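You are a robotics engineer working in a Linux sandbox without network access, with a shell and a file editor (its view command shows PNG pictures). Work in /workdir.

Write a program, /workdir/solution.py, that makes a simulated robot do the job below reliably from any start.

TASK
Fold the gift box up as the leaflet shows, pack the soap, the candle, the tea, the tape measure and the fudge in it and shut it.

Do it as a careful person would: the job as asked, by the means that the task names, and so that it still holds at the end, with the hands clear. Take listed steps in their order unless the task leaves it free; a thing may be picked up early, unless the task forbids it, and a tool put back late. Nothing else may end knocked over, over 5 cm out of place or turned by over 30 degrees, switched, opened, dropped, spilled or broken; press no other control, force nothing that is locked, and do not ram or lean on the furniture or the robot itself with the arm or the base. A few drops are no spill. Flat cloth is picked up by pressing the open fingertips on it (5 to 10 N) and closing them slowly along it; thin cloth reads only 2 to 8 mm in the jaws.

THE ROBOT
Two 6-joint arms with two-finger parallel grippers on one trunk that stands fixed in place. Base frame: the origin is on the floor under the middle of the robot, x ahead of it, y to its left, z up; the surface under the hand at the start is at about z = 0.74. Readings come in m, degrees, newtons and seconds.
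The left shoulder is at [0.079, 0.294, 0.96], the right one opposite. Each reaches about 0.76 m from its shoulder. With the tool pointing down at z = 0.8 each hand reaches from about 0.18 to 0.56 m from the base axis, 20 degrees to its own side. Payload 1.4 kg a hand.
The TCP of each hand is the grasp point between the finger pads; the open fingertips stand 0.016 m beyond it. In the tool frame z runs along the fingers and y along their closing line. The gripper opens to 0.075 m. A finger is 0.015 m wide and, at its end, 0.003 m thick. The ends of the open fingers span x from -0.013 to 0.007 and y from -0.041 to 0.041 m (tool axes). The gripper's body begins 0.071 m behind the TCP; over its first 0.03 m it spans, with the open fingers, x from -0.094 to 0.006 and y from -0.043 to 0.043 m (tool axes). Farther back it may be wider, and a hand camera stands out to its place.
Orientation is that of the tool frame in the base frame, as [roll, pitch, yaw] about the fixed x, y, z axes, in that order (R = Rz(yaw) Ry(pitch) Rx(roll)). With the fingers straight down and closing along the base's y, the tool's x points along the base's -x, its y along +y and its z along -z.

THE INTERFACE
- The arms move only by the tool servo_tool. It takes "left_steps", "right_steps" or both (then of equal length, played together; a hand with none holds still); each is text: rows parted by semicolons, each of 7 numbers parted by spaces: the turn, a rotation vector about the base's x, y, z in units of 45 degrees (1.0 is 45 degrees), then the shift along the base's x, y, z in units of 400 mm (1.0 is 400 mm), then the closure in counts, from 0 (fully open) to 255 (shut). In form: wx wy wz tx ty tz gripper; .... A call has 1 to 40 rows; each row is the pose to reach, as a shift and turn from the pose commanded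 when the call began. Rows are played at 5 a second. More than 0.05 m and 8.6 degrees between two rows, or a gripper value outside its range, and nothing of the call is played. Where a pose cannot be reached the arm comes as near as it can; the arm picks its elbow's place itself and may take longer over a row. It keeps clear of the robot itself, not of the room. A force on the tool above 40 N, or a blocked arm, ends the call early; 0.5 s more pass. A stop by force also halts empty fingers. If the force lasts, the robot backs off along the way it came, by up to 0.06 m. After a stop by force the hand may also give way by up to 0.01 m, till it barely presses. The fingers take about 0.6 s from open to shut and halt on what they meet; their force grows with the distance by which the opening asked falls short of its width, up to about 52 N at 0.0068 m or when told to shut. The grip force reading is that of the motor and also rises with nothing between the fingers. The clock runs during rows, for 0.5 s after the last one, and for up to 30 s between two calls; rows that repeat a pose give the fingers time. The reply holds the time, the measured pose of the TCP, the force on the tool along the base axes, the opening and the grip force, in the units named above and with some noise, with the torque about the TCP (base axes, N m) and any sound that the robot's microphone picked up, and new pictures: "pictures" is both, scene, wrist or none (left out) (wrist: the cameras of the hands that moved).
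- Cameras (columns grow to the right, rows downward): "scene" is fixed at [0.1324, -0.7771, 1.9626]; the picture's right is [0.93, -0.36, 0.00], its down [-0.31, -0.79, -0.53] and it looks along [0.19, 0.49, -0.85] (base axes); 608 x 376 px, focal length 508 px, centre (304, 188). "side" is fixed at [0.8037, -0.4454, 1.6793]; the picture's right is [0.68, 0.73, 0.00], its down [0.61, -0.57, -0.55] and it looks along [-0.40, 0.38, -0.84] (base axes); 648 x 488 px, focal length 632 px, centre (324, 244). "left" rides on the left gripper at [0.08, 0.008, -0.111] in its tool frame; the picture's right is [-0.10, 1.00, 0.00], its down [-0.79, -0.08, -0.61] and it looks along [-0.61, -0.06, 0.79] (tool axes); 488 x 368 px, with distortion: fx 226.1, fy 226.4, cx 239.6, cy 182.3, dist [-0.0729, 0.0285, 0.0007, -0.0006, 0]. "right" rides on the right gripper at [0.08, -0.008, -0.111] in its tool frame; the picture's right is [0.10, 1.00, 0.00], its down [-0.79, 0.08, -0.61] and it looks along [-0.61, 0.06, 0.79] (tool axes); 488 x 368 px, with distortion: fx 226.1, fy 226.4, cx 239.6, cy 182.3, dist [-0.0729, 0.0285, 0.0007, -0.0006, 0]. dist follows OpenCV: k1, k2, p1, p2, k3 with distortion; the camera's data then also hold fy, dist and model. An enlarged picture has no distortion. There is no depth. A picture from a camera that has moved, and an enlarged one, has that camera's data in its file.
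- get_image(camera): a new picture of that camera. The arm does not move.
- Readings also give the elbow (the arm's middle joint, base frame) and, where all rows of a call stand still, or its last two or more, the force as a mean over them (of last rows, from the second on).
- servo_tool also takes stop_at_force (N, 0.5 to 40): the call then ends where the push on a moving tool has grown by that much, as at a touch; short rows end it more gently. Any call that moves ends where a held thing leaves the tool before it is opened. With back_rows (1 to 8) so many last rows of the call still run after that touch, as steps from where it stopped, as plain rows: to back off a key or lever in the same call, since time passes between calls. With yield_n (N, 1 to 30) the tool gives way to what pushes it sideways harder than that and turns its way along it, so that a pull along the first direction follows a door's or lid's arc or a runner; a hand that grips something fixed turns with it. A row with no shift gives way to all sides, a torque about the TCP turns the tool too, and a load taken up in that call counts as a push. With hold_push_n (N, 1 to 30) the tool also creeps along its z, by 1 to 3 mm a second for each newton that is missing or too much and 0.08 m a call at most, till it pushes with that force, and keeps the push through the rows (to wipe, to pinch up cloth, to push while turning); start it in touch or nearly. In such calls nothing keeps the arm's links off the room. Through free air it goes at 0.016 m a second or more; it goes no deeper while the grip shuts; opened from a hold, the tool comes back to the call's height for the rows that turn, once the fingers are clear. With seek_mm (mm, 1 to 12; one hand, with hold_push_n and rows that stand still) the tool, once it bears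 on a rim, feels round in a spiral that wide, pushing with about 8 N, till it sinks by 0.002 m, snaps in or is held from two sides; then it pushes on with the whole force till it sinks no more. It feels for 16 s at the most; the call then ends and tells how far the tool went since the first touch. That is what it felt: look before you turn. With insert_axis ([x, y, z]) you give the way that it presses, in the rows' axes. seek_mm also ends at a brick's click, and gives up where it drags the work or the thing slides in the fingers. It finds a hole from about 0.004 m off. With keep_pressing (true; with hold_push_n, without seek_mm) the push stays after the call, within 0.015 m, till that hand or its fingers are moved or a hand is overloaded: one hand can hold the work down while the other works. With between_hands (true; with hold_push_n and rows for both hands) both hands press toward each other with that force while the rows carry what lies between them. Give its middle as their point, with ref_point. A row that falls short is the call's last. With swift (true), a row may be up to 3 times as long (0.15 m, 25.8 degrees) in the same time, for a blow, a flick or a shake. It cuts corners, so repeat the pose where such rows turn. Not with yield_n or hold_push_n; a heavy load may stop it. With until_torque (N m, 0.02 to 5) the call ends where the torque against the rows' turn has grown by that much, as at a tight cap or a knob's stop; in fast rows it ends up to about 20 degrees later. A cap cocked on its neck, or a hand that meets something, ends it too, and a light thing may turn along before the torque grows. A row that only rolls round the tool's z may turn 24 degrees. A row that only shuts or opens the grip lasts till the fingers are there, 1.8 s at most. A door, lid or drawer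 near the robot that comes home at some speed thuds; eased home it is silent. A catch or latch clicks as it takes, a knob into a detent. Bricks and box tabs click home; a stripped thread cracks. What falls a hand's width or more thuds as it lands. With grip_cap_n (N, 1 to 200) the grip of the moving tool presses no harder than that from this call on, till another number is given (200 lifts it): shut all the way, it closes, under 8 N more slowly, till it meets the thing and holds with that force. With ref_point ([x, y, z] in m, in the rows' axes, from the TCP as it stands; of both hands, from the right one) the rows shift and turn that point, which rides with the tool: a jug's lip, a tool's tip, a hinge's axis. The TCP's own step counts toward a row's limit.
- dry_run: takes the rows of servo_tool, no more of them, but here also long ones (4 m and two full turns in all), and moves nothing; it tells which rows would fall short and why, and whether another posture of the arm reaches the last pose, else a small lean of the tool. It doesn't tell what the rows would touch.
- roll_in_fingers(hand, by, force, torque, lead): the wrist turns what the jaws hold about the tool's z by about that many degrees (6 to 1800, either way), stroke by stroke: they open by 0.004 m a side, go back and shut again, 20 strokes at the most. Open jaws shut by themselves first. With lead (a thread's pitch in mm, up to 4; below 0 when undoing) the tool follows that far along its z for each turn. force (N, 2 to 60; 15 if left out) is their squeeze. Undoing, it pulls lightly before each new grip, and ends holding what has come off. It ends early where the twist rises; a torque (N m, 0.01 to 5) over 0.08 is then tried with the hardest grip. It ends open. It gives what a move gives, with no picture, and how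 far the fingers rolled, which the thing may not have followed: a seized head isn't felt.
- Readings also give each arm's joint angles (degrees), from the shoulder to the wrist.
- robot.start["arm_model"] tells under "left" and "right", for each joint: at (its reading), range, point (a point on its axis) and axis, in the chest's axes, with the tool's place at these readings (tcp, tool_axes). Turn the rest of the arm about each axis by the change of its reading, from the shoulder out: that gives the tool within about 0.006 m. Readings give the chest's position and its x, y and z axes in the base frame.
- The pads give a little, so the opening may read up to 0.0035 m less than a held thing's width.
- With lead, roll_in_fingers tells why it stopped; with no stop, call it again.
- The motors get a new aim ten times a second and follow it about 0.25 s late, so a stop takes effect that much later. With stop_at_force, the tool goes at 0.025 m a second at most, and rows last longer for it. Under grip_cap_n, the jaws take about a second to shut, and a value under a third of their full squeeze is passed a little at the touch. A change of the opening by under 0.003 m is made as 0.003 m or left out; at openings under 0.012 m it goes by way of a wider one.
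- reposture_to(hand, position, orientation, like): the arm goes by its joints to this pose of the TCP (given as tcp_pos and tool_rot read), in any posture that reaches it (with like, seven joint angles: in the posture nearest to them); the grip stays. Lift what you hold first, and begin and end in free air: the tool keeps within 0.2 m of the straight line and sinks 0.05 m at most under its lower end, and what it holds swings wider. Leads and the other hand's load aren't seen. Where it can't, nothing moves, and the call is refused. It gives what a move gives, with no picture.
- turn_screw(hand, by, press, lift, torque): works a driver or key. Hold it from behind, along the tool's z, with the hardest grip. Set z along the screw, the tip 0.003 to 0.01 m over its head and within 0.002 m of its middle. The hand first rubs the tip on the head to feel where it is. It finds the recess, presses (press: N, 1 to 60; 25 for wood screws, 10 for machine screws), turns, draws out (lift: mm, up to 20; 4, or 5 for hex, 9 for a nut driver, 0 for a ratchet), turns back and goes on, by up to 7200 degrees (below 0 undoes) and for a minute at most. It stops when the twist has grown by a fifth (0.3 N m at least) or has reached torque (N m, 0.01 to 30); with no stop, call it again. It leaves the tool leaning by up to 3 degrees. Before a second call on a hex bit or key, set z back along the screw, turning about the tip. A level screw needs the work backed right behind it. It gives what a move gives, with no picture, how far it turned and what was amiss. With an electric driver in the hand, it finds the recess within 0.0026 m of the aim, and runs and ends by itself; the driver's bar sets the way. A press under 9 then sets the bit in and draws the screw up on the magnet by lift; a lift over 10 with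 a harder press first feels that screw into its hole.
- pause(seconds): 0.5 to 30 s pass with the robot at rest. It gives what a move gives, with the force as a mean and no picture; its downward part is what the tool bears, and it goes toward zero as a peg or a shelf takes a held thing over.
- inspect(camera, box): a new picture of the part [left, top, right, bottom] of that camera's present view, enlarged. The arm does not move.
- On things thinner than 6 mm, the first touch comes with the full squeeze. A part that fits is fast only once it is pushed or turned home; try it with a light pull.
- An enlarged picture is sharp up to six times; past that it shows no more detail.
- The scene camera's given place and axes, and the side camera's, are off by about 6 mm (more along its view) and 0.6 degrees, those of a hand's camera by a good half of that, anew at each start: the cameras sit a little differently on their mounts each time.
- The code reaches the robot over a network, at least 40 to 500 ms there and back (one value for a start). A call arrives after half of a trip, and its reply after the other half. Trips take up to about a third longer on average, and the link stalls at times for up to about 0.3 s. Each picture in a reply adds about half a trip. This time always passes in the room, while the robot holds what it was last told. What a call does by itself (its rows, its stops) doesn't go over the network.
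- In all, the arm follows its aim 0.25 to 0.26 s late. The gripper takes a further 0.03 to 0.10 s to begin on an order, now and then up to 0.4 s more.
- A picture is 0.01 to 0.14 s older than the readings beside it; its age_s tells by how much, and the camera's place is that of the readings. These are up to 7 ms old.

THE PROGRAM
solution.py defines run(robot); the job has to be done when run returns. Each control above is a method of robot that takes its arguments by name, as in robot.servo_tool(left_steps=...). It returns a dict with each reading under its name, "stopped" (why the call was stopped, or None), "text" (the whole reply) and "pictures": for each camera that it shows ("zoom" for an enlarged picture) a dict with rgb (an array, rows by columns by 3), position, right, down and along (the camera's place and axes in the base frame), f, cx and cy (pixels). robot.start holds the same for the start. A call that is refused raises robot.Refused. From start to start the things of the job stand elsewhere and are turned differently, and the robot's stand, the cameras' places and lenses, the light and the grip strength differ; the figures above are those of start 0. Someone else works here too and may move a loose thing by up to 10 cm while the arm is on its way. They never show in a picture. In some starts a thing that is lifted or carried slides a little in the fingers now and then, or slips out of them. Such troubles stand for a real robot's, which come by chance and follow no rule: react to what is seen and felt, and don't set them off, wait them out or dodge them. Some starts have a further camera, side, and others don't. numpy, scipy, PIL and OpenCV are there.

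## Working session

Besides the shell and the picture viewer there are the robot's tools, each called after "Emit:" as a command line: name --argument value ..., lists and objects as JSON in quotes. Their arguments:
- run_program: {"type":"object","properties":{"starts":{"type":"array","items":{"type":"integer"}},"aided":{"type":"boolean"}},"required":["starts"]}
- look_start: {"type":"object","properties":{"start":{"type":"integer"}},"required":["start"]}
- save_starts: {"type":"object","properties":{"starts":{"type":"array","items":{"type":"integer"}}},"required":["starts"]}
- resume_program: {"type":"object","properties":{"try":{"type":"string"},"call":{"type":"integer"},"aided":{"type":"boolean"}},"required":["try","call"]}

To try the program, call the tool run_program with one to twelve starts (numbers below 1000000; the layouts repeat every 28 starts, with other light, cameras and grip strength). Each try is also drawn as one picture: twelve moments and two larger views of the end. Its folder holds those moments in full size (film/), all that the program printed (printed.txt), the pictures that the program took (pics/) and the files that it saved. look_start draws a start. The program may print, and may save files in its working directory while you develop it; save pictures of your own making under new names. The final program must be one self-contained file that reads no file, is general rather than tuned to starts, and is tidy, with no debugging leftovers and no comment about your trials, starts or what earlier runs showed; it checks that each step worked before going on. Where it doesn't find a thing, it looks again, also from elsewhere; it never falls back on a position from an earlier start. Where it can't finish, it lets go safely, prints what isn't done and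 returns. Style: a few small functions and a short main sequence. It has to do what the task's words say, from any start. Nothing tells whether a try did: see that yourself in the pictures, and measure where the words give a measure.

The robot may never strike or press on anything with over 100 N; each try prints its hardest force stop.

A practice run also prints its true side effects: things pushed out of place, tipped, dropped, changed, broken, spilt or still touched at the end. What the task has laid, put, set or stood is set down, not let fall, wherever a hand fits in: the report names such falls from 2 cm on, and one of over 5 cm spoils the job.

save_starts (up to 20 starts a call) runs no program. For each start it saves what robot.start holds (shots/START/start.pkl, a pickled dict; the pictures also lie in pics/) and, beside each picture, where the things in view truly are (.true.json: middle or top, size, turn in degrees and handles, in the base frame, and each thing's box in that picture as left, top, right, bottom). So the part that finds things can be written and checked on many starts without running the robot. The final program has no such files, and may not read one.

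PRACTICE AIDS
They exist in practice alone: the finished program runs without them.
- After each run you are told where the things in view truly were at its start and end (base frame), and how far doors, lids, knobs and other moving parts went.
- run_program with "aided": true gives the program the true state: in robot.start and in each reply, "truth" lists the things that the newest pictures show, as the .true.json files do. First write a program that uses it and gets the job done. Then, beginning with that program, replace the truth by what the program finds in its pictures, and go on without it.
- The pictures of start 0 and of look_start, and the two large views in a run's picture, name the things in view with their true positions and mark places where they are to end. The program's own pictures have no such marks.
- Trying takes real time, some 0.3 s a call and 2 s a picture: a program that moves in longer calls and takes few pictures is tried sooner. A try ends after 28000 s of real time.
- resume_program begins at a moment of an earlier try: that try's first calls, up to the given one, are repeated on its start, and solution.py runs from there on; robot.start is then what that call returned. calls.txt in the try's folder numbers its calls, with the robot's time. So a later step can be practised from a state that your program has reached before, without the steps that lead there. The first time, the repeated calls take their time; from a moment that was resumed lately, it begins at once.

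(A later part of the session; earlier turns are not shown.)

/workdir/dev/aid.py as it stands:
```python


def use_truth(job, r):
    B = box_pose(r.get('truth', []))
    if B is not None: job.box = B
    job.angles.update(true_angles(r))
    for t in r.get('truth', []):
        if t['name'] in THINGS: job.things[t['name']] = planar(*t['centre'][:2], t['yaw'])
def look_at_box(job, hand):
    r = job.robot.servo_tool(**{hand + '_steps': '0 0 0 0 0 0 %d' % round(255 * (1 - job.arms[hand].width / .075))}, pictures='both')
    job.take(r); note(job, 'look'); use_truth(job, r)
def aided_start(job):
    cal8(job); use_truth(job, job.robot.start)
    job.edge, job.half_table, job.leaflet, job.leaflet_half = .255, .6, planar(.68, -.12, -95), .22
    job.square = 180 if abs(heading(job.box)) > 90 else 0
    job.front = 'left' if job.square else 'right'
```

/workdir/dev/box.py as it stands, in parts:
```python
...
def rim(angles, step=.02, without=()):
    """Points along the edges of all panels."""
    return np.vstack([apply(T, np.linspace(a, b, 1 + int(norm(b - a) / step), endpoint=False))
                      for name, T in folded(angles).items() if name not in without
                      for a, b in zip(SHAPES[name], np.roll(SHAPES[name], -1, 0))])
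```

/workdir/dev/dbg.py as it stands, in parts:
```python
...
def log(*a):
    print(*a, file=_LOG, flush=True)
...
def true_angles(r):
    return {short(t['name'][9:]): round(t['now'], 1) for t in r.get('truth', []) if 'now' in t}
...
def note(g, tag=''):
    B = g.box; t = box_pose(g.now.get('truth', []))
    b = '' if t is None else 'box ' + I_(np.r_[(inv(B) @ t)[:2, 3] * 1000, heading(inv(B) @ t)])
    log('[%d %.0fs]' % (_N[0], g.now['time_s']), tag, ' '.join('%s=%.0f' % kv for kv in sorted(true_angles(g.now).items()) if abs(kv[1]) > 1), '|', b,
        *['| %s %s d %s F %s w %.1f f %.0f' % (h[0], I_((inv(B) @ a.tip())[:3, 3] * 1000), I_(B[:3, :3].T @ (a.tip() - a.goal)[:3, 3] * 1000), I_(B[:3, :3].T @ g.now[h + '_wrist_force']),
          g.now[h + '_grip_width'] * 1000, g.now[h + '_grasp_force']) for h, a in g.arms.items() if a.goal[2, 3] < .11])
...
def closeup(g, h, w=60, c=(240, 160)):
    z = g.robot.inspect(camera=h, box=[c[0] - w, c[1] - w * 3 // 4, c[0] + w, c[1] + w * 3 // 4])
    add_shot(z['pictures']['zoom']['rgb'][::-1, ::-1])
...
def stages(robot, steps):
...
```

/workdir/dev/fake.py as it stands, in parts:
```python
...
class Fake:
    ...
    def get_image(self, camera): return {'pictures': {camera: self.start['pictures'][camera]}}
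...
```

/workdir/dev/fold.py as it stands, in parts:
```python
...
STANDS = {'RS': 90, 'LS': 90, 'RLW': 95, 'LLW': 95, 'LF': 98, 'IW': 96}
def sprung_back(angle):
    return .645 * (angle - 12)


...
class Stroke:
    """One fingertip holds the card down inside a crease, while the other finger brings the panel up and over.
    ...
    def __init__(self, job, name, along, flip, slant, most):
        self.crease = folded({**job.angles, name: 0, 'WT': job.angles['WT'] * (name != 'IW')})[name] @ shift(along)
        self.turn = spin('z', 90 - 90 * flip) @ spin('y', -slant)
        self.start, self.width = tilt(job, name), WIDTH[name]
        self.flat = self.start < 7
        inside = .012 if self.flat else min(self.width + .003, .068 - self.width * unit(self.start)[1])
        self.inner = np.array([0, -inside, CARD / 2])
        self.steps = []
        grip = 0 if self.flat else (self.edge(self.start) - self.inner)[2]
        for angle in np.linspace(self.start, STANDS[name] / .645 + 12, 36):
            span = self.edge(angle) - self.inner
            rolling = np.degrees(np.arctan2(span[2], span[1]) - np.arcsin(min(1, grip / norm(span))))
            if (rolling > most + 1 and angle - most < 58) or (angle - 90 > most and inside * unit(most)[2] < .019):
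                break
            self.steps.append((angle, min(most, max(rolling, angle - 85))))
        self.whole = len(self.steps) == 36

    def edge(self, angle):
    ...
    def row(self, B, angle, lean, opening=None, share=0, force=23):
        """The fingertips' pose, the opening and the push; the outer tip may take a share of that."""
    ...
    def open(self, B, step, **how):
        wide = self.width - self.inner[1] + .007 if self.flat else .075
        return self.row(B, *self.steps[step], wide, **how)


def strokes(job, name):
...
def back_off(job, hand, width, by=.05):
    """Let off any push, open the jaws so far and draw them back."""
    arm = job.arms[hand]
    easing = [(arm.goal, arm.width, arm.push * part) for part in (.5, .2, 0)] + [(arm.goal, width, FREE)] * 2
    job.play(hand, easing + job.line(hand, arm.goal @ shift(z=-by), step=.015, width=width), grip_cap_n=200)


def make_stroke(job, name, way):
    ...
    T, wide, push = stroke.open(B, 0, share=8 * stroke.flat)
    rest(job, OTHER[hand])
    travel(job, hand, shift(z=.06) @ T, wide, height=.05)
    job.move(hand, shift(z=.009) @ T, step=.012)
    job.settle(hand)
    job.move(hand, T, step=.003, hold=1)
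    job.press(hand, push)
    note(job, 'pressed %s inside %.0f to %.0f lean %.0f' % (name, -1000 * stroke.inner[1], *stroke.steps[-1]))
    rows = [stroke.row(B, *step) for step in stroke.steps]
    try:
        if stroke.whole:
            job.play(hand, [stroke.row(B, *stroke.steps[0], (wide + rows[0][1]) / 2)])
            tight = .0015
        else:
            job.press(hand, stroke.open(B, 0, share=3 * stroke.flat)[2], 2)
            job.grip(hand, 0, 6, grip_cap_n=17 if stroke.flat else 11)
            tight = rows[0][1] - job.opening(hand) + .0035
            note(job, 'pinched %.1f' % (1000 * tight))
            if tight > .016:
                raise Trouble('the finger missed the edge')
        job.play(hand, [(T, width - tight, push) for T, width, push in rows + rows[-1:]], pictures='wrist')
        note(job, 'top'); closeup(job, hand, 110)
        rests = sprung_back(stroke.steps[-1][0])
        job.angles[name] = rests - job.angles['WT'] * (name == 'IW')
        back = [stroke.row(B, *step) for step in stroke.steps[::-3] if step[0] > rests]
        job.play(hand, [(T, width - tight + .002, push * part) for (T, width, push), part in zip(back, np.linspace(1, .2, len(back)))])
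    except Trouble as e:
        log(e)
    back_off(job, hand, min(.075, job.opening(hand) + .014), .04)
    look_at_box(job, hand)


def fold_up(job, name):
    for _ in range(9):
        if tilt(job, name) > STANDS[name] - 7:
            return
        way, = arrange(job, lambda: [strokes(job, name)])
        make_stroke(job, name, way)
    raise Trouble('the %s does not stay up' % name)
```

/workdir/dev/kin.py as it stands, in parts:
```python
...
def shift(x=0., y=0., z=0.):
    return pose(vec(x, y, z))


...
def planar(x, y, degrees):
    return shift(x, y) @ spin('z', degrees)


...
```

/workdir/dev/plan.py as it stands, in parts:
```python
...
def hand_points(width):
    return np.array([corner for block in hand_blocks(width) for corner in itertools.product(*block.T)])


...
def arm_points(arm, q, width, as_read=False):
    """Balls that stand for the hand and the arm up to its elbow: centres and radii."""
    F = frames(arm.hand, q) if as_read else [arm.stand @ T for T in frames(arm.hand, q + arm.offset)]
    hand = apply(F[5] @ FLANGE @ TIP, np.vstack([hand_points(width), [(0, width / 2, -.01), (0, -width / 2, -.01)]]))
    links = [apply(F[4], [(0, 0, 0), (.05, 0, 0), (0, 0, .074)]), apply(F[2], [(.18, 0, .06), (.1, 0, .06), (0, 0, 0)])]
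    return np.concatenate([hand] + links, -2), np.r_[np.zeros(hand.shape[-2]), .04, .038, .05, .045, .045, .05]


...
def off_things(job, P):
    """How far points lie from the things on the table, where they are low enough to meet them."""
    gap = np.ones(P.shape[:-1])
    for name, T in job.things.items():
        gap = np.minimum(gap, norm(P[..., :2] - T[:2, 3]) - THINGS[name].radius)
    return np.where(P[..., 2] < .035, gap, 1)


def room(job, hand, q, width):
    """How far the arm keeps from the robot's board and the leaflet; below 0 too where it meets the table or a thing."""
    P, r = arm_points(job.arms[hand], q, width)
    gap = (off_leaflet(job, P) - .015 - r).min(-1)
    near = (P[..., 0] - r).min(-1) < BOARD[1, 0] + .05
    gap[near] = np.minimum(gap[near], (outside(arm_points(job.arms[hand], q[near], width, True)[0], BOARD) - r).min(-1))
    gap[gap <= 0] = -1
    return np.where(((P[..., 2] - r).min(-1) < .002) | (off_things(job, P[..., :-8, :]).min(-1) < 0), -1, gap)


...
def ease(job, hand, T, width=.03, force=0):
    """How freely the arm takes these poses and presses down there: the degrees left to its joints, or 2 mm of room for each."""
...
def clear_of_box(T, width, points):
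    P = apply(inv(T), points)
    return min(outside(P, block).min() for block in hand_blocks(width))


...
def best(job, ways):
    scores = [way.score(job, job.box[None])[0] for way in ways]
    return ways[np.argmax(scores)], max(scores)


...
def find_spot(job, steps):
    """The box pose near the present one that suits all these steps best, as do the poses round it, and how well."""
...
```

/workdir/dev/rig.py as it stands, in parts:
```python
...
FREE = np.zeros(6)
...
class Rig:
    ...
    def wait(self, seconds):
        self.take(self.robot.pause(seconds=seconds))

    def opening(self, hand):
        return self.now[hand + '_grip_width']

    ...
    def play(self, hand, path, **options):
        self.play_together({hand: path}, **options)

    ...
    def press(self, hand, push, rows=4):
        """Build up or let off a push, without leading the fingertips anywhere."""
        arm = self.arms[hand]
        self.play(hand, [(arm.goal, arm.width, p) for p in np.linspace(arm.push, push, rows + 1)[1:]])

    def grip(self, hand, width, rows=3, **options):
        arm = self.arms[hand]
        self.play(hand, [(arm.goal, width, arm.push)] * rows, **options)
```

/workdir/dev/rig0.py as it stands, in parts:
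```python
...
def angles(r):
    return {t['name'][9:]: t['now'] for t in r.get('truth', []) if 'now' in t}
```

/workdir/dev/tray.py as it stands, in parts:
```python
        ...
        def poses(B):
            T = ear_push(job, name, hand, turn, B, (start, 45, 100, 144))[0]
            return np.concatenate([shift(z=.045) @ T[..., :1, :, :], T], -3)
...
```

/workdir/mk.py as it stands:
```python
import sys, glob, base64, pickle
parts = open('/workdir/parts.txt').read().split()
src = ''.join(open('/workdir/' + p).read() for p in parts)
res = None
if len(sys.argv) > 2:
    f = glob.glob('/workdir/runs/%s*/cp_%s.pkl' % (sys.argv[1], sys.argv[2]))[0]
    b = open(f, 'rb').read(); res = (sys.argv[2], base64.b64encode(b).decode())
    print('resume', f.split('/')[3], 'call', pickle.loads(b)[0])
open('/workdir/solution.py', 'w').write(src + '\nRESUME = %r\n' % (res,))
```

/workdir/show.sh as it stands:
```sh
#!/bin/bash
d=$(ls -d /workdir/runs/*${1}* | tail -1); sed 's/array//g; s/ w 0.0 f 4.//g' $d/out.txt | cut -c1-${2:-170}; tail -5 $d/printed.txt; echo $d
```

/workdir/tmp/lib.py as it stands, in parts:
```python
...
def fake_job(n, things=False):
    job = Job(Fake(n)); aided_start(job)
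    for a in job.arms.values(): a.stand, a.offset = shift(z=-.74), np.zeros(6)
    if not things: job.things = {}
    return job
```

Emit:
resume_program --try "runs/028_start8" --call 49 --aided true

```text
start 8: the program ran to its end; ended at 381 s after 125 calls; force stops 0; side effects: none; picture: runs/042_start8/film.png
truly, at the start (base frame, m): gift box middle [0.424, 0.001, 0.741], turned -173.0 degrees; soap middle [0.319, 0.248, 0.75], turned 177.0 degrees; gift box inside top [0.424, -0.001, 0.743], turned -173.0 degrees; candle middle [0.412, 0.268, 0.75], turned 73.0 degrees; tea middle [0.542, 0.242, 0.75], turned -84.0 degrees; tape measure middle [0.35, -0.38, 0.749], turned 42.0 degrees; fudge middle [0.391, -0.501, 0.75], turned 57.0 degrees; gift box right lid wing middle [0.353, -0.241, 0.741], turned to 0.0 degrees (shut 90.0, open 0.0); gift box right back ear middle [0.329, -0.128, 0.741], turned to 0.0 degrees (shut 90.0, open 0.0); gift box lid middle [0.453, -0.224, 0.741], turned to 0.0 degrees (shut 90.0, open 0.0); gift box back wall middle [0.439, -0.114, 0.741], turned to -0.0 degrees (shut 90.0, open 0.0); gift box right side middle [0.313, -0.013, 0.741], turned to 0.0 degrees (shut 90.0, open 0.0); gift box lid flap middle [0.467, -0.33, 0.741], turned to 0.0 degrees (shut 90.0, open 0.0); gift box left lid wing middle [0.554, -0.214, 0.741], turned to 0.0 degrees (shut 90.0, open 0.0); gift box left back ear middle [0.549, -0.099, 0.741], turned to 0.0 degrees (shut 90.0, open 0.0); gift box left side middle [0.534, 0.016, 0.741], turned to 0.0 degrees (shut 90.0, open 0.0)
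truly, at the end (base frame, m): gift box middle [0.365, 0.012, 0.741], turned -163.0 degrees; soap middle [0.402, 0.567, 0.75], turned -150.0 degrees; gift box inside top [0.365, 0.01, 0.743], turned -163.0 degrees; candle middle [0.313, 0.562, 0.75], turned 29.0 degrees; tape measure middle [0.47, -0.558, 0.749], turned -31.0 degrees; fudge middle [0.391, -0.501, 0.75], turned 57.0 degrees; gift box left side middle [0.467, 0.044, 0.755], turned to 33.9 degrees (shut 90.0, open 0.0); gift box left front ear middle [0.432, 0.156, 0.755], turned to 0.1 degrees (shut 90.0, open 0.0); gift box front wall middle [0.33, 0.123, 0.742], turned to 0.2 degrees (shut 90.0, open 0.0); gift box left back ear middle [0.501, -0.067, 0.755], turned to 0.2 degrees (shut 90.0, open 0.0); gift box wall top middle [0.322, 0.15, 0.742], turned to 0.0 degrees (shut 90.0, open 0.0); gift box inner wall middle [0.314, 0.176, 0.742], turned to 0.0 degrees (shut 90.0, open 0.0); gift box back wall middle [0.4, -0.099, 0.741], turned to 0.0 degrees (shut 90.0, open 0.0); gift box right side middle [0.259, -0.021, 0.742], turned to 0.1 degrees (shut 90.0, open 0.0); gift box right front ear middle [0.224, 0.091, 0.742], turned to 0.2 degrees (shut 90.0, open 0.0); gift box right back ear middle [0.294, -0.132, 0.742], turned to 0.3 degrees (shut 90.0, open 0.0)
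truly, parts that move: gift box right lid wing turns from 90 (shut) to 0 (open) degrees: 0 at the start, 0 to 0 on the way, 0 at the end; gift box right back ear turns from 90 (shut) to 0 (open) degrees: 0 at the start, 0 to 0.3 on the way, 0.3 at the end; gift box lid turns from 90 (shut) to 0 (open) degrees: 0 at the start, 0 to 0 on the way, -0 at the end; gift box back wall turns from 90 (shut) to 0 (open) degrees: -0 at the start, -0 to 0.1 on the way, 0 at the end; gift box right side turns from 90 (shut) to 0 (open) degrees: 0 at the start, 0 to 0.2 on the way, 0.1 at the end; gift box lid flap turns from 90 (shut) to 0 (open) degrees: 0 at the start, 0 to 0.2 on the way, 0.2 at the end; gift box left lid wing turns from 90 (shut) to 0 (open) degrees: 0 at the start, 0 to 0.2 on the way, 0.2 at the end; gift box left back ear turns from 90 (shut) to 0 (open) degrees: 0 at the start, 0 to 0.3 on the way, 0.2 at the end
```

```bash
cd /workdir; ./show.sh "" 150
```

```text
[49 116s] spot [0.383 0.02 ] -164 score 12.0 (here -3.2)  | box 0,0,-0 | l -132,-543,68 d 2,-1,2 F 1,0,-2 w 74.9 f 0
[49 116s] drag 11/11 by {'left': ([-0.04 , -0.045,  0.003]), 'right': ([-0.04  ,  0.2707,  0.003 ])}  | box 0,0,-0 | l -132,-543,68 d 2,-1,2 F 1,0,-2 
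[56 142s] look  | box -8,-6,-2 | l -30,-52,76 d 1,0,3 F 1,0,-2 w 0.0 f 38 | r -41,259,77 d 0,-5,4 F -0,-1,-1
[63 157s] pressed LS inside 12 to 48 lean 36  | box 0,0,-0 | l -105,-60,-4 d 3,-0,-5 F -1,1,25 w 68.2 f 0
[65 165s] pinched 0.4  | box -1,0,-0 | l -105,-59,-4 d 3,1,-5 F -0,2,25 w 64.3 f 13
[66 168s] top  | box 0,0,-0 | l -92,-62,14 d 6,-2,-8 F -5,1,13 w 55.0 f 0
[70 173s] look  | box 1,1,-0 | l -85,-59,59 d -1,1,6 F -2,1,-1 w 74.2 f 0
[76 183s] pressed LS inside 12 to 48 lean 36  | box 0,0,-0 | l -105,-62,-4 d 4,-2,-5 F 3,1,25 w 67.8 f 0
[78 190s] pinched 0.4  | box -1,0,-0 | l -105,-63,-5 d 3,-3,-6 F -0,1,26 w 64.3 f 16
[79 194s] top LS=4 | box 1,1,-0 | l -93,-63,14 d 5,-3,-7 F -4,1,16 w 58.2 f 0
[83 199s] look LS=4 | box 1,1,-0 | l -87,-64,54 d -3,-4,1 F -2,2,-1 w 74.9 f 0
[89 208s] pressed LS inside 12 to 50 lean 38 LS=4 | box 0,0,-0 | l -104,-61,-3 d 4,-1,-6 F -0,0,25 w 67.8 f 0
[91 217s] pinched 0.3 LS=4 | box 0,0,-0 | l -103,-61,-2 d 5,-1,-5 F 1,0,25 w 64.3 f 16
[92 220s] top LS=5 | box 1,-0,-0 | l -89,-62,14 d 8,-2,-8 F -3,2,18 w 55.0 f 0
[96 225s] look LS=5 | box 3,0,-0 | l -91,-62,51 d 1,-2,-0 F -1,1,-1 w 74.6 f 0
[102 234s] pressed LS inside 12 to 47 lean 36 LS=5 | box 0,0,-0 | l -105,-60,-3 d 3,-0,-7 F -3,3,25 w 68.5 f 0
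[104 242s] pinched 1.8 LS=5 | box 0,0,-0 | l -105,-59,-2 d 4,1,-6 F -1,2,25 w 62.7 f 14
[105 245s] top LS=6 | box 0,0,1 | l -93,-59,14 d 5,1,-8 F -3,2,15 w 55.0 f 0
[109 250s] look LS=6 | box 1,1,1 | l -86,-58,56 d -2,2,3 F -2,2,-1 w 74.2 f 0
[115 260s] pressed LS inside 12 to 47 lean 36 LS=6 | box 0,0,0 | l -105,-60,-2 d 4,-0,-6 F -2,2,25 w 67.8 f 0
[117 267s] pinched -0.1 LS=6 | box 0,0,0 | l -104,-60,-2 d 4,-0,-6 F -1,2,26 w 64.6 f 13
[118 270s] top LS=7 | box 1,1,0 | l -93,-61,14 d 5,-1,-7 F -3,1,17 w 59.2 f 0
[122 275s] look LS=7 | box 2,1,0 | l -87,-59,55 d -3,1,2 F -2,2,-1 w 74.2 f 0
[128 285s] pressed LS inside 12 to 48 lean 36 LS=7 | box 0,0,0 | l -105,-61,-1 d 3,-1,-6 F -2,1,25 w 67.8 f 0
[130 293s] pinched 1.5 LS=7 | box 0,0,0 | l -105,-61,-1 d 4,-1,-5 F 1,0,26 w 63.0 f 14
[131 296s] top LS=15 | box 0,0,0 | l -93,-62,14 d 4,-2,-8 F -3,1,16 w 55.7 f 0
[135 301s] look LS=15 | box 1,1,0 | l -84,-60,53 d -0,-0,0 F -2,2,0 w 73.6 f 0
[141 310s] pressed LS inside 21 to 70 lean 38 LS=14 | box 0,0,0 | l -104,-61,-1 d -1,-1,-4 F 0,2,23 w 73.3 f 0
[143 318s] pinched 5.0 LS=14 | box 0,0,0 | l -102,-62,-2 d 2,-2,-5 F 0,3,25 w 66.9 f 12
[144 322s] top LS=55 | box 7,1,1 | l -88,-61,14 d 1,-1,-9 F -5,2,13 w 51.2 f 2
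[148 327s] look LS=27 | box 8,2,1 | l -83,-62,56 d -2,-2,3 F -1,2,-1 w 74.9 f 0
[154 337s] pressed LS inside 24 to 84 lean 37 LS=26 | box 0,0,0 | l -97,-33,-2 d 3,-3,-5 F -1,2,25 w 74.9 f 0
[156 345s] pinched 0.8 LS=26 | box 0,0,0 | l -95,-34,-3 d 5,-4,-6 F -0,3,26 w 71.4 f 13
[157 349s] top LS=79 | box 1,1,1 | l -80,-34,12 d 3,-4,-8 F -4,2,18 w 52.5 f 0
[161 354s] look LS=29 | box 2,0,1 | l -84,-34,52 d -2,-4,1 F -0,-1,-2 w 74.9 f 0
[167 364s] pressed LS inside 25 to 89 lean 37 LS=29 | box 0,0,-0 | l -96,-32,-2 d 3,-2,-5 F -1,2,24 w 74.9 f 0
[169 371s] pinched 0.2 LS=29 | box 0,0,-0 | l -95,-31,-2 d 4,-1,-5 F 0,1,26 w 72.0 f 13
[170 376s] top LS=83 | box 3,1,-0 | l -78,-32,12 d 3,-2,-8 F -4,2,17 w 50.6 f 0
[174 381s] look LS=34 | box 7,2,-0 | l -81,-28,55 d -2,2,3 F -0,0,-1 w 74.6 f 0
TROUBLE the LS does not stay up
[174 381s]  LS=34 | box 0,0,-0 | l -88,-30,55 d -2,2,3 F -0,0,-1 w 74.6 f 0
/workdir/runs/042_start8
```

View /workdir/runs/042_start8/sheet.png

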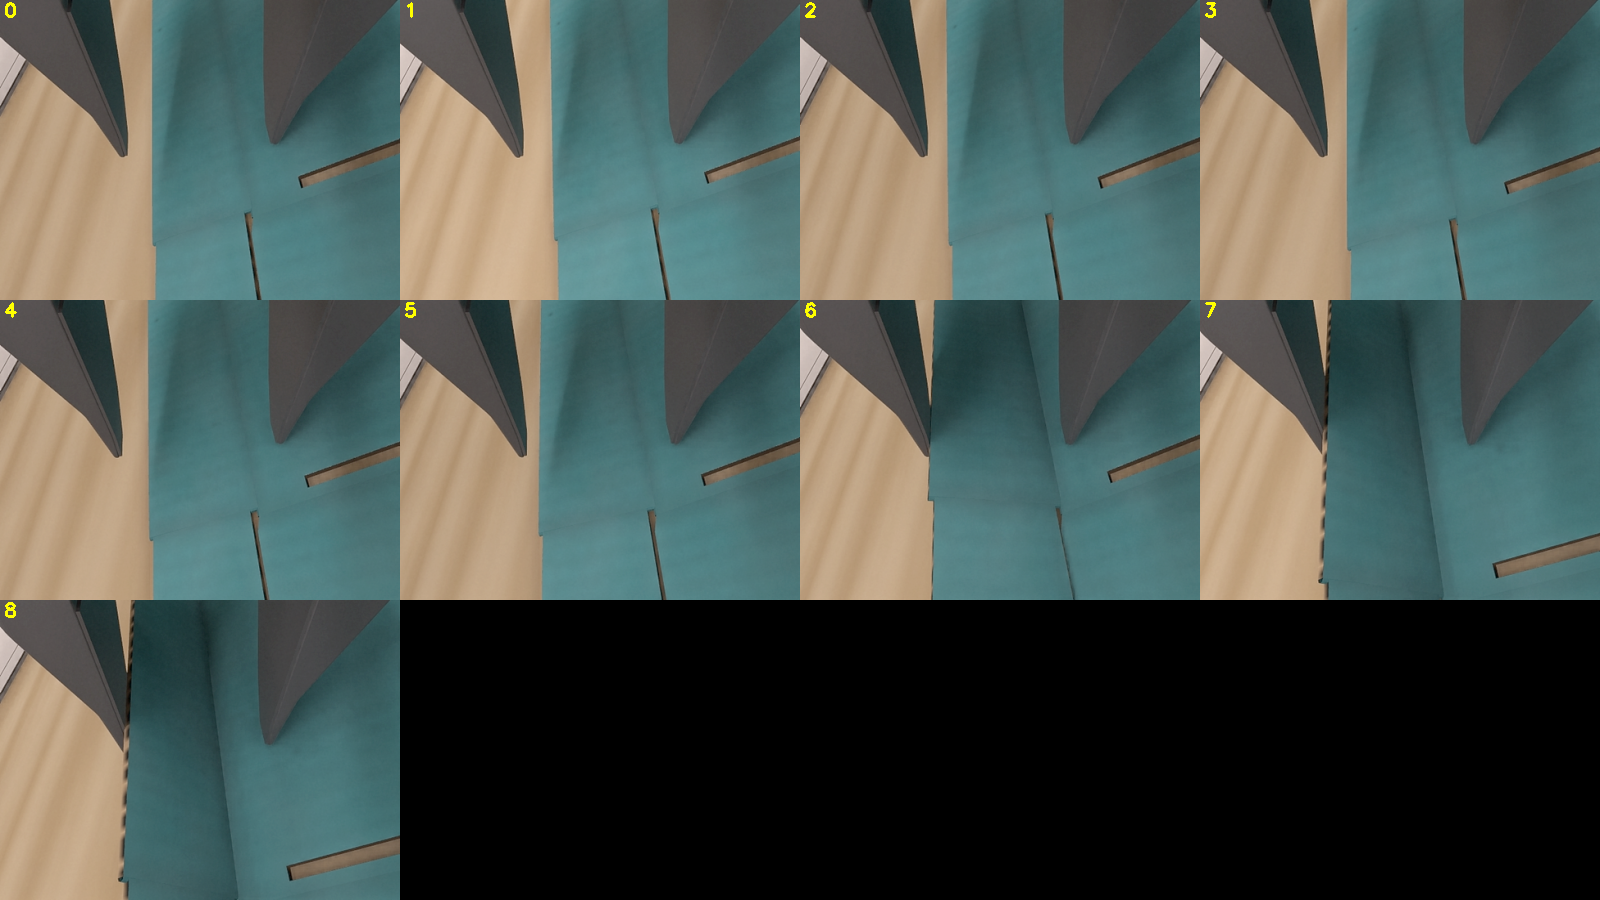

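```bash
cd /workdir; python3 - <<'E'
def sub(f, a, b):
    s = open(f).read(); assert a in s, (f, a); open(f, 'w').write(s.replace(a, b))
sub('dev/fold.py', "job.play(hand, [(T, width - tight, push) for T, width, push in rows + rows[-1:]], pictures='wrist')\n        note(job, 'top'); closeup(job, hand, 110)",
"job.play(hand, [(T, 0 if stroke.flat else width - tight, push) for T, width, push in rows[1:] + rows[-1:]], pictures='wrist')\n        note(job, 'top'); closeup(job, hand, 110)\n        job.wait(WAIT.pop(0)); peek(job, hand, 'waited')")
sub('dev/fold.py', "np.linspace(1, .2, len(back)))])", "np.linspace(1, .2, len(back)))], pictures='wrist'); note(job, 'back')")
s = open('dev/aid.py').read() + '''def peek(job, hand, tag):
    r = job.robot.get_image(camera=hand)
    log('   ', tag, ' '.join('%s=%.0f' % kv for kv in sorted(true_angles(r).items()) if abs(kv[1]) > 1))
'''
open('dev/aid.py', 'w').write(s)
E
cat > tmp/e.py <<'E'
WAIT = [5, 5, 5, 5, 5, 5, 5, 5, 5, 5, 5, 5,5,5,5,5,5,5,5]
def run(robot):
    stages(robot, [('start', aided_start), ('clear', clear_table), ('LS', lambda j: fold_up(j,'LS')), ('RS', lambda j: fold_up(j,'RS')), ('ears', fold_ears)])
E
python3 mk.py 028 clear
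```

```text
resume 028_start8 call 49
```

Emit:
resume_program --try "runs/028_start8" --call 49 --aided true

```text
start 8: the program ran to its end; ended at 367 s after 112 calls; force stops 0; side effects: none; picture: runs/043_start8/film.png
truly, at the start (base frame, m): gift box middle [0.424, 0.001, 0.741], turned -173.0 degrees; soap middle [0.319, 0.248, 0.75], turned 177.0 degrees; gift box inside top [0.424, -0.001, 0.743], turned -173.0 degrees; candle middle [0.412, 0.268, 0.75], turned 73.0 degrees; tea middle [0.542, 0.242, 0.75], turned -84.0 degrees; tape measure middle [0.35, -0.38, 0.749], turned 42.0 degrees; fudge middle [0.391, -0.501, 0.75], turned 57.0 degrees; gift box right lid wing middle [0.353, -0.241, 0.741], turned to 0.0 degrees (shut 90.0, open 0.0); gift box right back ear middle [0.329, -0.128, 0.741], turned to 0.0 degrees (shut 90.0, open 0.0); gift box lid middle [0.453, -0.224, 0.741], turned to 0.0 degrees (shut 90.0, open 0.0); gift box back wall middle [0.439, -0.114, 0.741], turned to -0.0 degrees (shut 90.0, open 0.0); gift box right side middle [0.313, -0.013, 0.741], turned to 0.0 degrees (shut 90.0, open 0.0); gift box lid flap middle [0.467, -0.33, 0.741], turned to 0.0 degrees (shut 90.0, open 0.0); gift box left lid wing middle [0.554, -0.214, 0.741], turned to 0.0 degrees (shut 90.0, open 0.0); gift box left back ear middle [0.549, -0.099, 0.741], turned to 0.0 degrees (shut 90.0, open 0.0); gift box left side middle [0.534, 0.016, 0.741], turned to 0.0 degrees (shut 90.0, open 0.0)
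truly, at the end (base frame, m): gift box middle [0.315, -0.006, 0.741], turned -160.0 degrees; soap middle [0.402, 0.567, 0.75], turned -150.0 degrees; gift box inside top [0.316, -0.007, 0.743], turned -160.0 degrees; candle middle [0.313, 0.562, 0.75], turned 29.0 degrees; tape measure middle [0.47, -0.558, 0.749], turned -31.0 degrees; fudge middle [0.391, -0.501, 0.75], turned 57.0 degrees; gift box left side middle [0.411, 0.03, 0.76], turned to 49.6 degrees (shut 90.0, open 0.0); gift box left front ear middle [0.371, 0.14, 0.76], turned to 0.2 degrees (shut 90.0, open 0.0); gift box left back ear middle [0.451, -0.079, 0.76], turned to 0.2 degrees (shut 90.0, open 0.0); gift box front wall middle [0.275, 0.104, 0.742], turned to 0.3 degrees (shut 90.0, open 0.0); gift box back wall middle [0.355, -0.115, 0.742], turned to 0.0 degrees (shut 90.0, open 0.0); gift box wall top middle [0.266, 0.13, 0.742], turned to -0.0 degrees (shut 90.0, open 0.0); gift box inner wall middle [0.256, 0.155, 0.742], turned to -0.1 degrees (shut 90.0, open 0.0); gift box right side middle [0.211, -0.044, 0.742], turned to 0.2 degrees (shut 90.0, open 0.0); gift box left lid wing middle [0.49, -0.187, 0.742], turned to 0.2 degrees (shut 90.0, open 0.0); gift box right front ear middle [0.171, 0.066, 0.742], turned to 0.1 degrees (shut 90.0, open 0.0)
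truly, parts that move: gift box right lid wing turns from 90 (shut) to 0 (open) degrees: 0 at the start, 0 to 0 on the way, 0 at the end; gift box right back ear turns from 90 (shut) to 0 (open) degrees: 0 at the start, 0 to 0.6 on the way, 0.6 at the end; gift box lid turns from 90 (shut) to 0 (open) degrees: 0 at the start, 0 to 0 on the way, -0 at the end; gift box back wall turns from 90 (shut) to 0 (open) degrees: -0 at the start, -0 to 0.1 on the way, 0 at the end; gift box right side turns from 90 (shut) to 0 (open) degrees: 0 at the start, 0 to 0.2 on the way, 0.2 at the end; gift box lid flap turns from 90 (shut) to 0 (open) degrees: 0 at the start, 0 to 0.3 on the way, 0.3 at the end; gift box left lid wing turns from 90 (shut) to 0 (open) degrees: 0 at the start, 0 to 0.2 on the way, 0.2 at the end; gift box left back ear turns from 90 (shut) to 0 (open) degrees: 0 at the start, 0 to 0.3 on the way, 0.2 at the end
```

```bash
cd /workdir; ./show.sh "" 150
```

```text
[49 116s] spot [0.383 0.02 ] -164 score 12.0 (here -3.2)  | box 0,0,-0 | l -132,-543,68 d 2,-1,2 F 1,0,-2 w 74.9 f 0
[49 116s] drag 11/11 by {'left': ([-0.04 , -0.045,  0.003]), 'right': ([-0.04  ,  0.2707,  0.003 ])}  | box 0,0,-0 | l -132,-543,68 d 2,-1,2 F 1,0,-2 
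[56 145s] look  | box -8,-5,-2 | l -30,-51,76 d 1,1,3 F 0,-1,-1 w 0.0 f 37 | r -41,258,77 d 1,-5,4 F 1,-0,-1
[63 160s] pressed LS inside 12 to 48 lean 36  | box 0,0,-0 | l -103,-65,-5 d 6,-5,-6 F 2,1,26 w 67.8 f 0
[65 168s] pinched -1.5  | box 0,0,-0 | l -105,-64,-4 d 4,-4,-5 F 1,-1,25 w 66.2 f 14
[66 172s] top LS=13 | box 0,0,-0 | l -82,-64,5 d 16,-4,-16 F -2,1,13 w 24.6 f 0
    waited LS=13
[70 180s] back LS=13 | box -1,-1,-0 | l -103,-61,17 d -2,-1,-0 F -0,-2,4 w 62.7 f 0
[72 183s] look LS=13 | box 0,0,-0 | l -84,-65,55 d -0,-5,2 F -2,1,-1 w 74.9 f 0
[78 193s] pressed LS inside 20 to 65 lean 37 LS=13 | box 0,0,-0 | l -103,-63,-2 d 1,-3,-5 F 1,1,24 w 74.9 f 0
[80 201s] pinched 1.1 LS=13 | box 0,0,-0 | l -101,-63,-3 d 3,-3,-6 F 1,1,25 w 70.7 f 10
[81 204s] top LS=60 | box 1,1,-0 | l -86,-64,15 d 4,-4,-8 F -5,1,16 w 58.6 f 0
    waited LS=60
[85 212s] back LS=32 | box 2,0,-0 | l -98,-63,14 d -1,-3,-1 F 1,-2,6 w 65.3 f 0
[87 215s] look LS=32 | box 2,1,-0 | l -86,-65,54 d -2,-5,1 F -0,-1,-1 w 74.9 f 0
[93 224s] pressed LS inside 26 to 83 lean 30 LS=32 | box 0,0,-0 | l -94,-63,-2 d 4,-3,-5 F 1,1,25 w 74.9 f 0
[95 232s] pinched 0.3 LS=32 | box 0,0,-0 | l -93,-63,-2 d 5,-3,-5 F -0,3,26 w 72.0 f 14
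[96 236s] top LS=82 | box 1,-0,-0 | l -78,-65,10 d 5,-5,-7 F -4,1,16 w 51.5 f 0
    waited LS=82
[100 243s] back LS=38 | box 1,-0,-0 | l -97,-62,11 d -5,-2,0 F 0,-2,5 w 65.6 f 1
[102 247s] look LS=38 | box 4,1,1 | l -84,-61,56 d -2,-1,6 F -0,-1,-1 w 74.9 f 0
[108 256s] pressed LS inside 29 to 119 lean 30 LS=38 | box 0,0,0 | l -95,-59,-1 d 0,1,-4 F -1,1,25 w 74.9 f 0
[110 263s] pinched 39.8 LS=84 | box 0,0,0 | l -76,-62,-3 d 18,-2,-6 F 4,1,25 w 32.6 f 11
the finger missed the edge
[112 267s] look LS=49 | box 10,2,1 | l -97,-61,48 d -2,-1,5 F 0,-1,-1 w 46.1 f 0
[118 276s] pressed LS inside 36 to 119 lean 30 LS=43 | box 3,2,0 | l -86,-32,-2 d 2,-2,-5 F -1,2,26 w 74.9 f 0
[120 284s] pinched 34.8 LS=83 | box 2,2,0 | l -71,-33,-4 d 17,-3,-7 F 1,3,26 w 37.8 f 9
the finger missed the edge
[122 287s] look LS=49 | box 13,4,1 | l -93,-30,49 d -5,-0,6 F -0,-0,-0 w 51.8 f 0
[128 296s] pressed LS inside 36 to 119 lean 30 LS=44 | box 2,0,-0 | l -88,-34,-1 d 1,-4,-4 F -0,3,24 w 74.9 f 0
[130 304s] pinched 36.1 LS=84 | box 2,0,-0 | l -70,-35,-3 d 18,-5,-6 F 2,2,25 w 36.5 f 11
the finger missed the edge
[132 307s] look LS=49 | box 12,1,1 | l -97,-34,50 d -9,-4,7 F -1,1,-1 w 50.2 f 0
[137 315s] pressed LS inside 36 to 119 lean 30 LS=49 | box 0,0,0 | l -89,-29,-1 d -1,1,-4 F -1,2,25 w 74.9 f 0
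[139 323s] pinched 34.8 LS=85 | box 0,0,0 | l -72,-29,-3 d 17,1,-6 F 3,1,25 w 37.8 f 11
the finger missed the edge
[141 326s] look LS=49 | box 13,1,2 | l -92,-31,47 d -4,-1,4 F -0,1,-2 w 51.8 f 0
[147 335s] pressed LS inside 36 to 119 lean 30 LS=49 | box 0,0,-0 | l -87,-0,-1 d 1,-0,-4 F 0,-0,24 w 74.9 f 0
[149 343s] pinched 31.6 LS=84 | box 0,0,-0 | l -73,-2,-3 d 15,-2,-6 F 3,-1,24 w 41.0 f 8
the finger missed the edge
[151 347s] look LS=50 | box 17,0,-0 | l -89,0,49 d -1,0,6 F 0,0,-1 w 54.7 f 0
[157 355s] pressed LS inside 36 to 119 lean 30 LS=50 | box 0,0,-0 | l -88,0,-2 d -0,0,-5 F 0,4,25 w 74.6 f 0
[159 363s] pinched 34.2 LS=85 | box -1,0,-0 | l -72,0,-3 d 16,0,-6 F 2,2,25 w 38.4 f 11
the finger missed the edge
[161 366s] look LS=50 | box 9,-0,-0 | l -98,-4,49 d -10,-4,6 F -0,0,-0 w 51.8 f 0
TROUBLE the LS does not stay up
[161 366s]  LS=50 | box 0,0,-0 | l -107,-3,49 d -10,-4,6 F -0,0,-0 w 51.8 f 0
/workdir/runs/043_start8
```

```bash
cd /workdir; python3 - <<'E'
s = open('dev/fold.py').read()
a, b = s.index("    rows = [stroke.row(B, *step) for step in stroke.steps]\n    try"), s.index("def fold_up")
s = s[:a] + '''    rows = [stroke.row(B, *step) for step in stroke.steps]
    try:
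        if stroke.flat:
            job.press(hand, stroke.open(B, 0, share=3)[2], 2)
            job.grip(hand, 0, 6, grip_cap_n=18)
            job.play(hand, [(T, min(width - .008, job.opening(hand) - .008), push) for T, width, push in rows[1:]], pictures='wrist')
        else:
            job.play(hand, [(T, width - .003, push) for T, width, push in rows[:1] * 3 + rows + rows[-1:] * 3], grip_cap_n=14, pictures='wrist')
        note(job, 'top'); closeup(job, hand, 110)
        job.angles[name] = sprung_back(stroke.steps[-1][0]) - job.angles['WT'] * (name == 'IW')
        job.play(hand, [stroke.row(B, *stroke.steps[-1], width, force=6) for width in np.r_[np.arange(rows[-1][1], wide, .004), wide]])
    except Trouble as e:
        log(e)
    back_off(job, hand, wide, .04)
    look_at_box(job, hand)


''' + s[b:]
s = s.replace('''    easing = [(arm.goal, arm.width, arm.push * part) for part in (.5, .2, 0)] + [(arm.goal, width, FREE)] * 2''', '''    easing = [(arm.goal, arm.width, arm.push * part) for part in (.5, 0)] + [(arm.goal, width, FREE)]''')
s = s.replace("        self.whole = len(self.steps) == 36\n", "")
s = s.replace("        self.steps = []\n", "        self.steps, most = [], min(most, 30 if self.flat else 90)\n")
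s = s.replace("np.linspace(self.start, STANDS[name] / .645 + 12, 36)", "np.arange(self.start, STANDS[name] / .645 + 17, 3.5)")
open('dev/fold.py', 'w').write(s)
E
cat > tmp/e.py <<'E'
def run(robot):
    stages(robot, [('start', aided_start), ('clear', clear_table), ('LS', lambda j: fold_up(j,'LS')), ('RS', lambda j: fold_up(j,'RS')), ('ears', fold_ears)])
E
python3 mk.py 028 clear
```

```text
resume 028_start8 call 49
```

Emit:
resume_program --try "runs/028_start8" --call 49 --aided true

```text
start 8: the program ran to its end; ended at 242 s after 54 calls; force stops 0; side effects: none; picture: runs/044_start8/film.png
truly, at the start (base frame, m): gift box middle [0.424, 0.001, 0.741], turned -173.0 degrees; soap middle [0.319, 0.248, 0.75], turned 177.0 degrees; gift box inside top [0.424, -0.001, 0.743], turned -173.0 degrees; candle middle [0.412, 0.268, 0.75], turned 73.0 degrees; tea middle [0.542, 0.242, 0.75], turned -84.0 degrees; tape measure middle [0.35, -0.38, 0.749], turned 42.0 degrees; fudge middle [0.391, -0.501, 0.75], turned 57.0 degrees; gift box right lid wing middle [0.353, -0.241, 0.741], turned to 0.0 degrees (shut 90.0, open 0.0); gift box right back ear middle [0.329, -0.128, 0.741], turned to 0.0 degrees (shut 90.0, open 0.0); gift box lid middle [0.453, -0.224, 0.741], turned to 0.0 degrees (shut 90.0, open 0.0); gift box back wall middle [0.439, -0.114, 0.741], turned to -0.0 degrees (shut 90.0, open 0.0); gift box right side middle [0.313, -0.013, 0.741], turned to 0.0 degrees (shut 90.0, open 0.0); gift box lid flap middle [0.467, -0.33, 0.741], turned to 0.0 degrees (shut 90.0, open 0.0); gift box left lid wing middle [0.554, -0.214, 0.741], turned to 0.0 degrees (shut 90.0, open 0.0); gift box left back ear middle [0.549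, -0.099, 0.741], turned to 0.0 degrees (shut 90.0, open 0.0); gift box left side middle [0.534, 0.016, 0.741], turned to 0.0 degrees (shut 90.0, open 0.0)
truly, at the end (base frame, m): gift box middle [0.32, 0.025, 0.741], turned -168.0 degrees; soap middle [0.402, 0.567, 0.75], turned -150.0 degrees; gift box inside top [0.321, 0.023, 0.743], turned -168.0 degrees; candle middle [0.313, 0.562, 0.75], turned 29.0 degrees; tape measure middle [0.47, -0.558, 0.749], turned -31.0 degrees; fudge middle [0.391, -0.501, 0.75], turned 57.0 degrees; gift box left side middle [0.416, 0.045, 0.763], turned to 63.1 degrees (shut 90.0, open 0.0); gift box left front ear middle [0.392, 0.16, 0.763], turned to 0.0 degrees (shut 90.0, open 0.0); gift box left back ear middle [0.439, -0.069, 0.763], turned to 0.3 degrees (shut 90.0, open 0.0); gift box front wall middle [0.297, 0.139, 0.742], turned to 0.0 degrees (shut 90.0, open 0.0); gift box back wall middle [0.344, -0.089, 0.742], turned to 0.0 degrees (shut 90.0, open 0.0); gift box wall top middle [0.291, 0.166, 0.742], turned to -0.0 degrees (shut 90.0, open 0.0); gift box inner wall middle [0.286, 0.193, 0.742], turned to 0.0 degrees (shut 90.0, open 0.0); gift box right side middle [0.212, 0.002, 0.742], turned to 0.2 degrees (shut 90.0, open 0.0); gift box right front ear middle [0.188, 0.117, 0.742], turned to -0.1 degrees (shut 90.0, open 0.0); gift box right back ear middle [0.235, -0.111, 0.742], turned to 0.4 degrees (shut 90.0, open 0.0)
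truly, parts that move: gift box right lid wing turns from 90 (shut) to 0 (open) degrees: 0 at the start, 0 to 0.3 on the way, 0.3 at the end; gift box right back ear turns from 90 (shut) to 0 (open) degrees: 0 at the start, 0 to 0.4 on the way, 0.4 at the end; gift box lid turns from 90 (shut) to 0 (open) degrees: 0 at the start, 0 to 0 on the way, 0 at the end; gift box back wall turns from 90 (shut) to 0 (open) degrees: -0 at the start, -0 to 0.2 on the way, 0 at the end; gift box right side turns from 90 (shut) to 0 (open) degrees: 0 at the start, 0 to 0.3 on the way, 0.2 at the end; gift box lid flap turns from 90 (shut) to 0 (open) degrees: 0 at the start, 0 to 0.3 on the way, 0.3 at the end; gift box left lid wing turns from 90 (shut) to 0 (open) degrees: 0 at the start, 0 to 0.4 on the way, 0.4 at the end; gift box left back ear turns from 90 (shut) to 0 (open) degrees: 0 at the start, 0 to 0.4 on the way, 0.3 at the end
```

```bash
cd /workdir; ./show.sh "" 150
```

```text
[49 116s] spot [0.376 0.041] -172 score 12.0 (here 0.6)  | box 0,0,-0 | l -132,-543,68 d 2,-1,2 F 1,0,-2 w 74.9 f 0
[49 116s] drag 11/11 by {'left': ([-0.04 , -0.045,  0.003]), 'right': ([-0.04  ,  0.2707,  0.003 ])}  | box 0,0,-0 | l -132,-543,68 d 2,-1,2 F 1,0,-2 
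[56 146s] look  | box 6,-3,-1 | l -31,-51,76 d 2,2,3 F 1,-1,-1 w 0.0 f 37 | r -34,258,77 d -1,-4,4 F 0,-1,-1
[63 161s] pressed LS inside 12 to 39 lean 29  | box 0,0,-0 | l -104,-63,-5 d 5,-3,-6 F -1,3,25 w 68.2 f 0
[66 172s] top LS=10 | box 2,-0,1 | l -96,-63,11 d 4,-3,-8 F -4,1,13 w 52.2 f 0
[70 177s] look LS=10 | box 6,1,2 | l -87,-60,58 d -2,0,2 F -2,1,-0 w 68.8 f 0
[76 187s] pressed LS inside 20 to 62 lean 38 LS=10 | box 0,0,0 | l -103,-32,-2 d 1,-2,-5 F 1,-1,25 w 74.9 f 0
[77 192s] top LS=54 | box 4,0,0 | l -87,-32,16 d 3,-2,-8 F -4,2,15 w 57.0 f 0
[81 197s] look LS=25 | box 8,2,1 | l -71,-30,57 d 1,-0,-2 F -2,2,-1 w 74.9 f 0
[87 207s] pressed LS inside 23 to 81 lean 37 LS=25 | box 0,0,-0 | l -98,-32,-2 d 3,-2,-5 F -2,1,27 w 74.9 f 0
[88 213s] top LS=70 | box 6,1,-0 | l -83,-31,13 d 2,-1,-8 F -5,2,15 w 49.9 f 3
[92 218s] look LS=36 | box 13,3,1 | l -68,-28,59 d 1,2,-0 F -2,2,-1 w 74.9 f 0
[98 228s] pressed LS inside 28 to 120 lean 30 LS=36 | box 0,0,0 | l -94,-3,-2 d 2,-3,-5 F 0,1,25 w 74.6 f 0
[99 235s] top LS=119 | box 0,0,0 | l -66,-4,4 d 3,-4,-7 F -4,1,17 w 23.0 f 0
[103 241s] look LS=63 | box 25,4,1 | l -73,0,61 d -3,0,3 F -1,2,-0 w 73.3 f 0
[103 241s] spot [0.323 0.02 ] -164 score -99.0 (here -99.0) LS=63 | box 0,0,-0 | l -99,-2,61 d -3,1,3 F -1,2,-0 w 73.3 f 0
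TROUBLE found no place for the box that suits the next step
[103 241s]  LS=63 | box 0,0,-0 | l -99,-2,61 d -3,1,3 F -1,2,-0 w 73.3 f 0
/workdir/runs/044_start8
```

```bash
cd /workdir; cat tmp/lib.py; sed -i 's/width, force=6) for width/width, force=20) for width/' dev/fold.py; cat > tmp/t.py <<'E'
exec(open('/workdir/tmp/lib.py').read())
job = fake_job(8)
job.things = {}
job.angles['LS'] = 63
W = strokes(job, 'LS'); print(len(W))
for along, flip, slant, most in itertools.product((0,), (1, -1), (0,), (38, 30)):
    s = Stroke(job, 'LS', along, flip, slant, most)
    first, last = s.open(np.eye(4), 0)[0], s.open(np.eye(4), -1)[0]
    keys = np.array([first, s.row(np.eye(4), *s.steps[-1])[0], shift(z=.06) @ first, last @ shift(z=-.04)])
    print(s.steps[-1], [round(clear_of_box(T, .07, rim(job.angles, without=['LS'])), 3) for T in keys])
job.box = planar(.32, .025, -168)
print(best(job, W)[1], find_spot(job, [W])[1])
E
python3 mk.py; python3 tmp/t.py
```

```text
import sys, pickle, re, json, glob, numpy as np
sys.path.insert(0, '/workdir/dev')
_src = ''.join(open('/workdir/' + p).read() for p in open('/workdir/parts.txt').read().split() if p != 'tmp/e.py').replace("open('out.txt', 'w')", "sys.stdout")
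exec(compile(_src, 'solution', 'exec'))
from fake import Fake
def fake_job(n, things=False):
    job = Job(Fake(n)); aided_start(job)
    for a in job.arms.values(): a.stand, a.offset = shift(z=-.74), np.zeros(6)
    if not things: job.things = {}
    return job
120
(np.float64(154.0), 38) [np.float64(0.038), np.float64(0.038), np.float64(0.086), np.float64(0.08)]
(np.float64(154.0), 30) [np.float64(0.038), np.float64(0.05), np.float64(0.086), np.float64(0.089)]
(np.float64(154.0), 38) [np.float64(0.038), np.float64(0.038), np.float64(0.086), np.float64(0.08)]
(np.float64(154.0), 30) [np.float64(0.038), np.float64(0.05), np.float64(0.086), np.float64(0.089)]
-99.0 -99.0
```

```bash
cd /workdir; cat >> tmp/t.py <<'E'
job.box = planar(.376, .041, -172)
for w in W[:200]:
    if w.hand == 'left' and w.cost < 4.1:
        T = w.poses(job.box[None])[0]
        print(w.cost, w.stroke.steps[0], w.stroke.steps[-1], T[1, :3, 3], [ease(job, 'left', P[None], .07, f).round(1) for P, f in zip(T, (21, 15, 0, 0))])
E
python3 tmp/t.py | tail -8
```

```text
3.3000000000000003 (np.float64(63.0), np.float64(0.0)) (np.float64(154.0), 38) [0.4293 0.0182 0.0118] [array([-7.6]), array([-10.1]), array([-7.6]), array([-9.6])]
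0.8999999999999999 (np.float64(63.0), np.float64(0.0)) (np.float64(154.0), 38) [0.4293 0.0182 0.0118] [array([-10.8]), array([-18.3]), array([-10.8]), array([-18.8])]
3.3000000000000003 (np.float64(63.0), np.float64(0.0)) (np.float64(154.0), 38) [0.4293 0.0182 0.0118] [array([-15.]), array([-29.1]), array([-15.]), array([-30.4])]
3.3000000000000003 (np.float64(63.0), np.float64(0.0)) (np.float64(154.0), 38) [0.4293 0.0182 0.0118] [array([-3.7]), array([-496.]), array([-6.3]), array([26.1])]
0.8999999999999999 (np.float64(63.0), np.float64(0.0)) (np.float64(154.0), 38) [0.4293 0.0182 0.0118] [array([11.4]), array([-496.]), array([7.4]), array([37.6])]
3.3000000000000003 (np.float64(63.0), np.float64(0.0)) (np.float64(154.0), 38) [0.4293 0.0182 0.0118] [array([16.5]), array([-496.]), array([20.7]), array([43.8])]
1.7999999999999998 (np.float64(63.0), np.float64(0.0)) (np.float64(154.0), 38) [ 0.4335 -0.0115  0.0118] [array([-13.6]), array([-21.2]), array([-13.6]), array([-21.7])]
1.7999999999999998 (np.float64(63.0), np.float64(0.0)) (np.float64(154.0), 38) [ 0.4335 -0.0115  0.0118] [array([-3.7]), array([-496.]), array([-3.7]), array([32.7])]
```

```bash
cd /workdir; python3 - <<'E'
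def sub(f, a, b):
    s = open(f).read(); assert a in s, (f, a); open(f, 'w').write(s.replace(a, b))
sub('dev/plan.py', "np.where(((P[..., 2] - r).min(-1) < .002) | (off_things(job, P[..., :-8, :]).min(-1) < 0), -1, gap)", "np.where(((P[..., 2] - r)[..., 2:].min(-1) < .002) | (off_things(job, P[..., 2:-6, :]).min(-1) < 0), -1, gap)")
sub('dev/plan.py', "np.vstack([hand_points(width), [(0, width / 2, -.01), (0, -width / 2, -.01)]])", "np.vstack([[(0, width / 2, -.01), (0, -width / 2, -.01)], hand_points(width)])")
sub('dev/plan.py', "Balls that stand for the hand and the arm up to its elbow", "Balls that stand for the fingertips, the hand and the arm up to its elbow")
E
python3 mk.py 028 clear
```

```text
resume 028_start8 call 49
```

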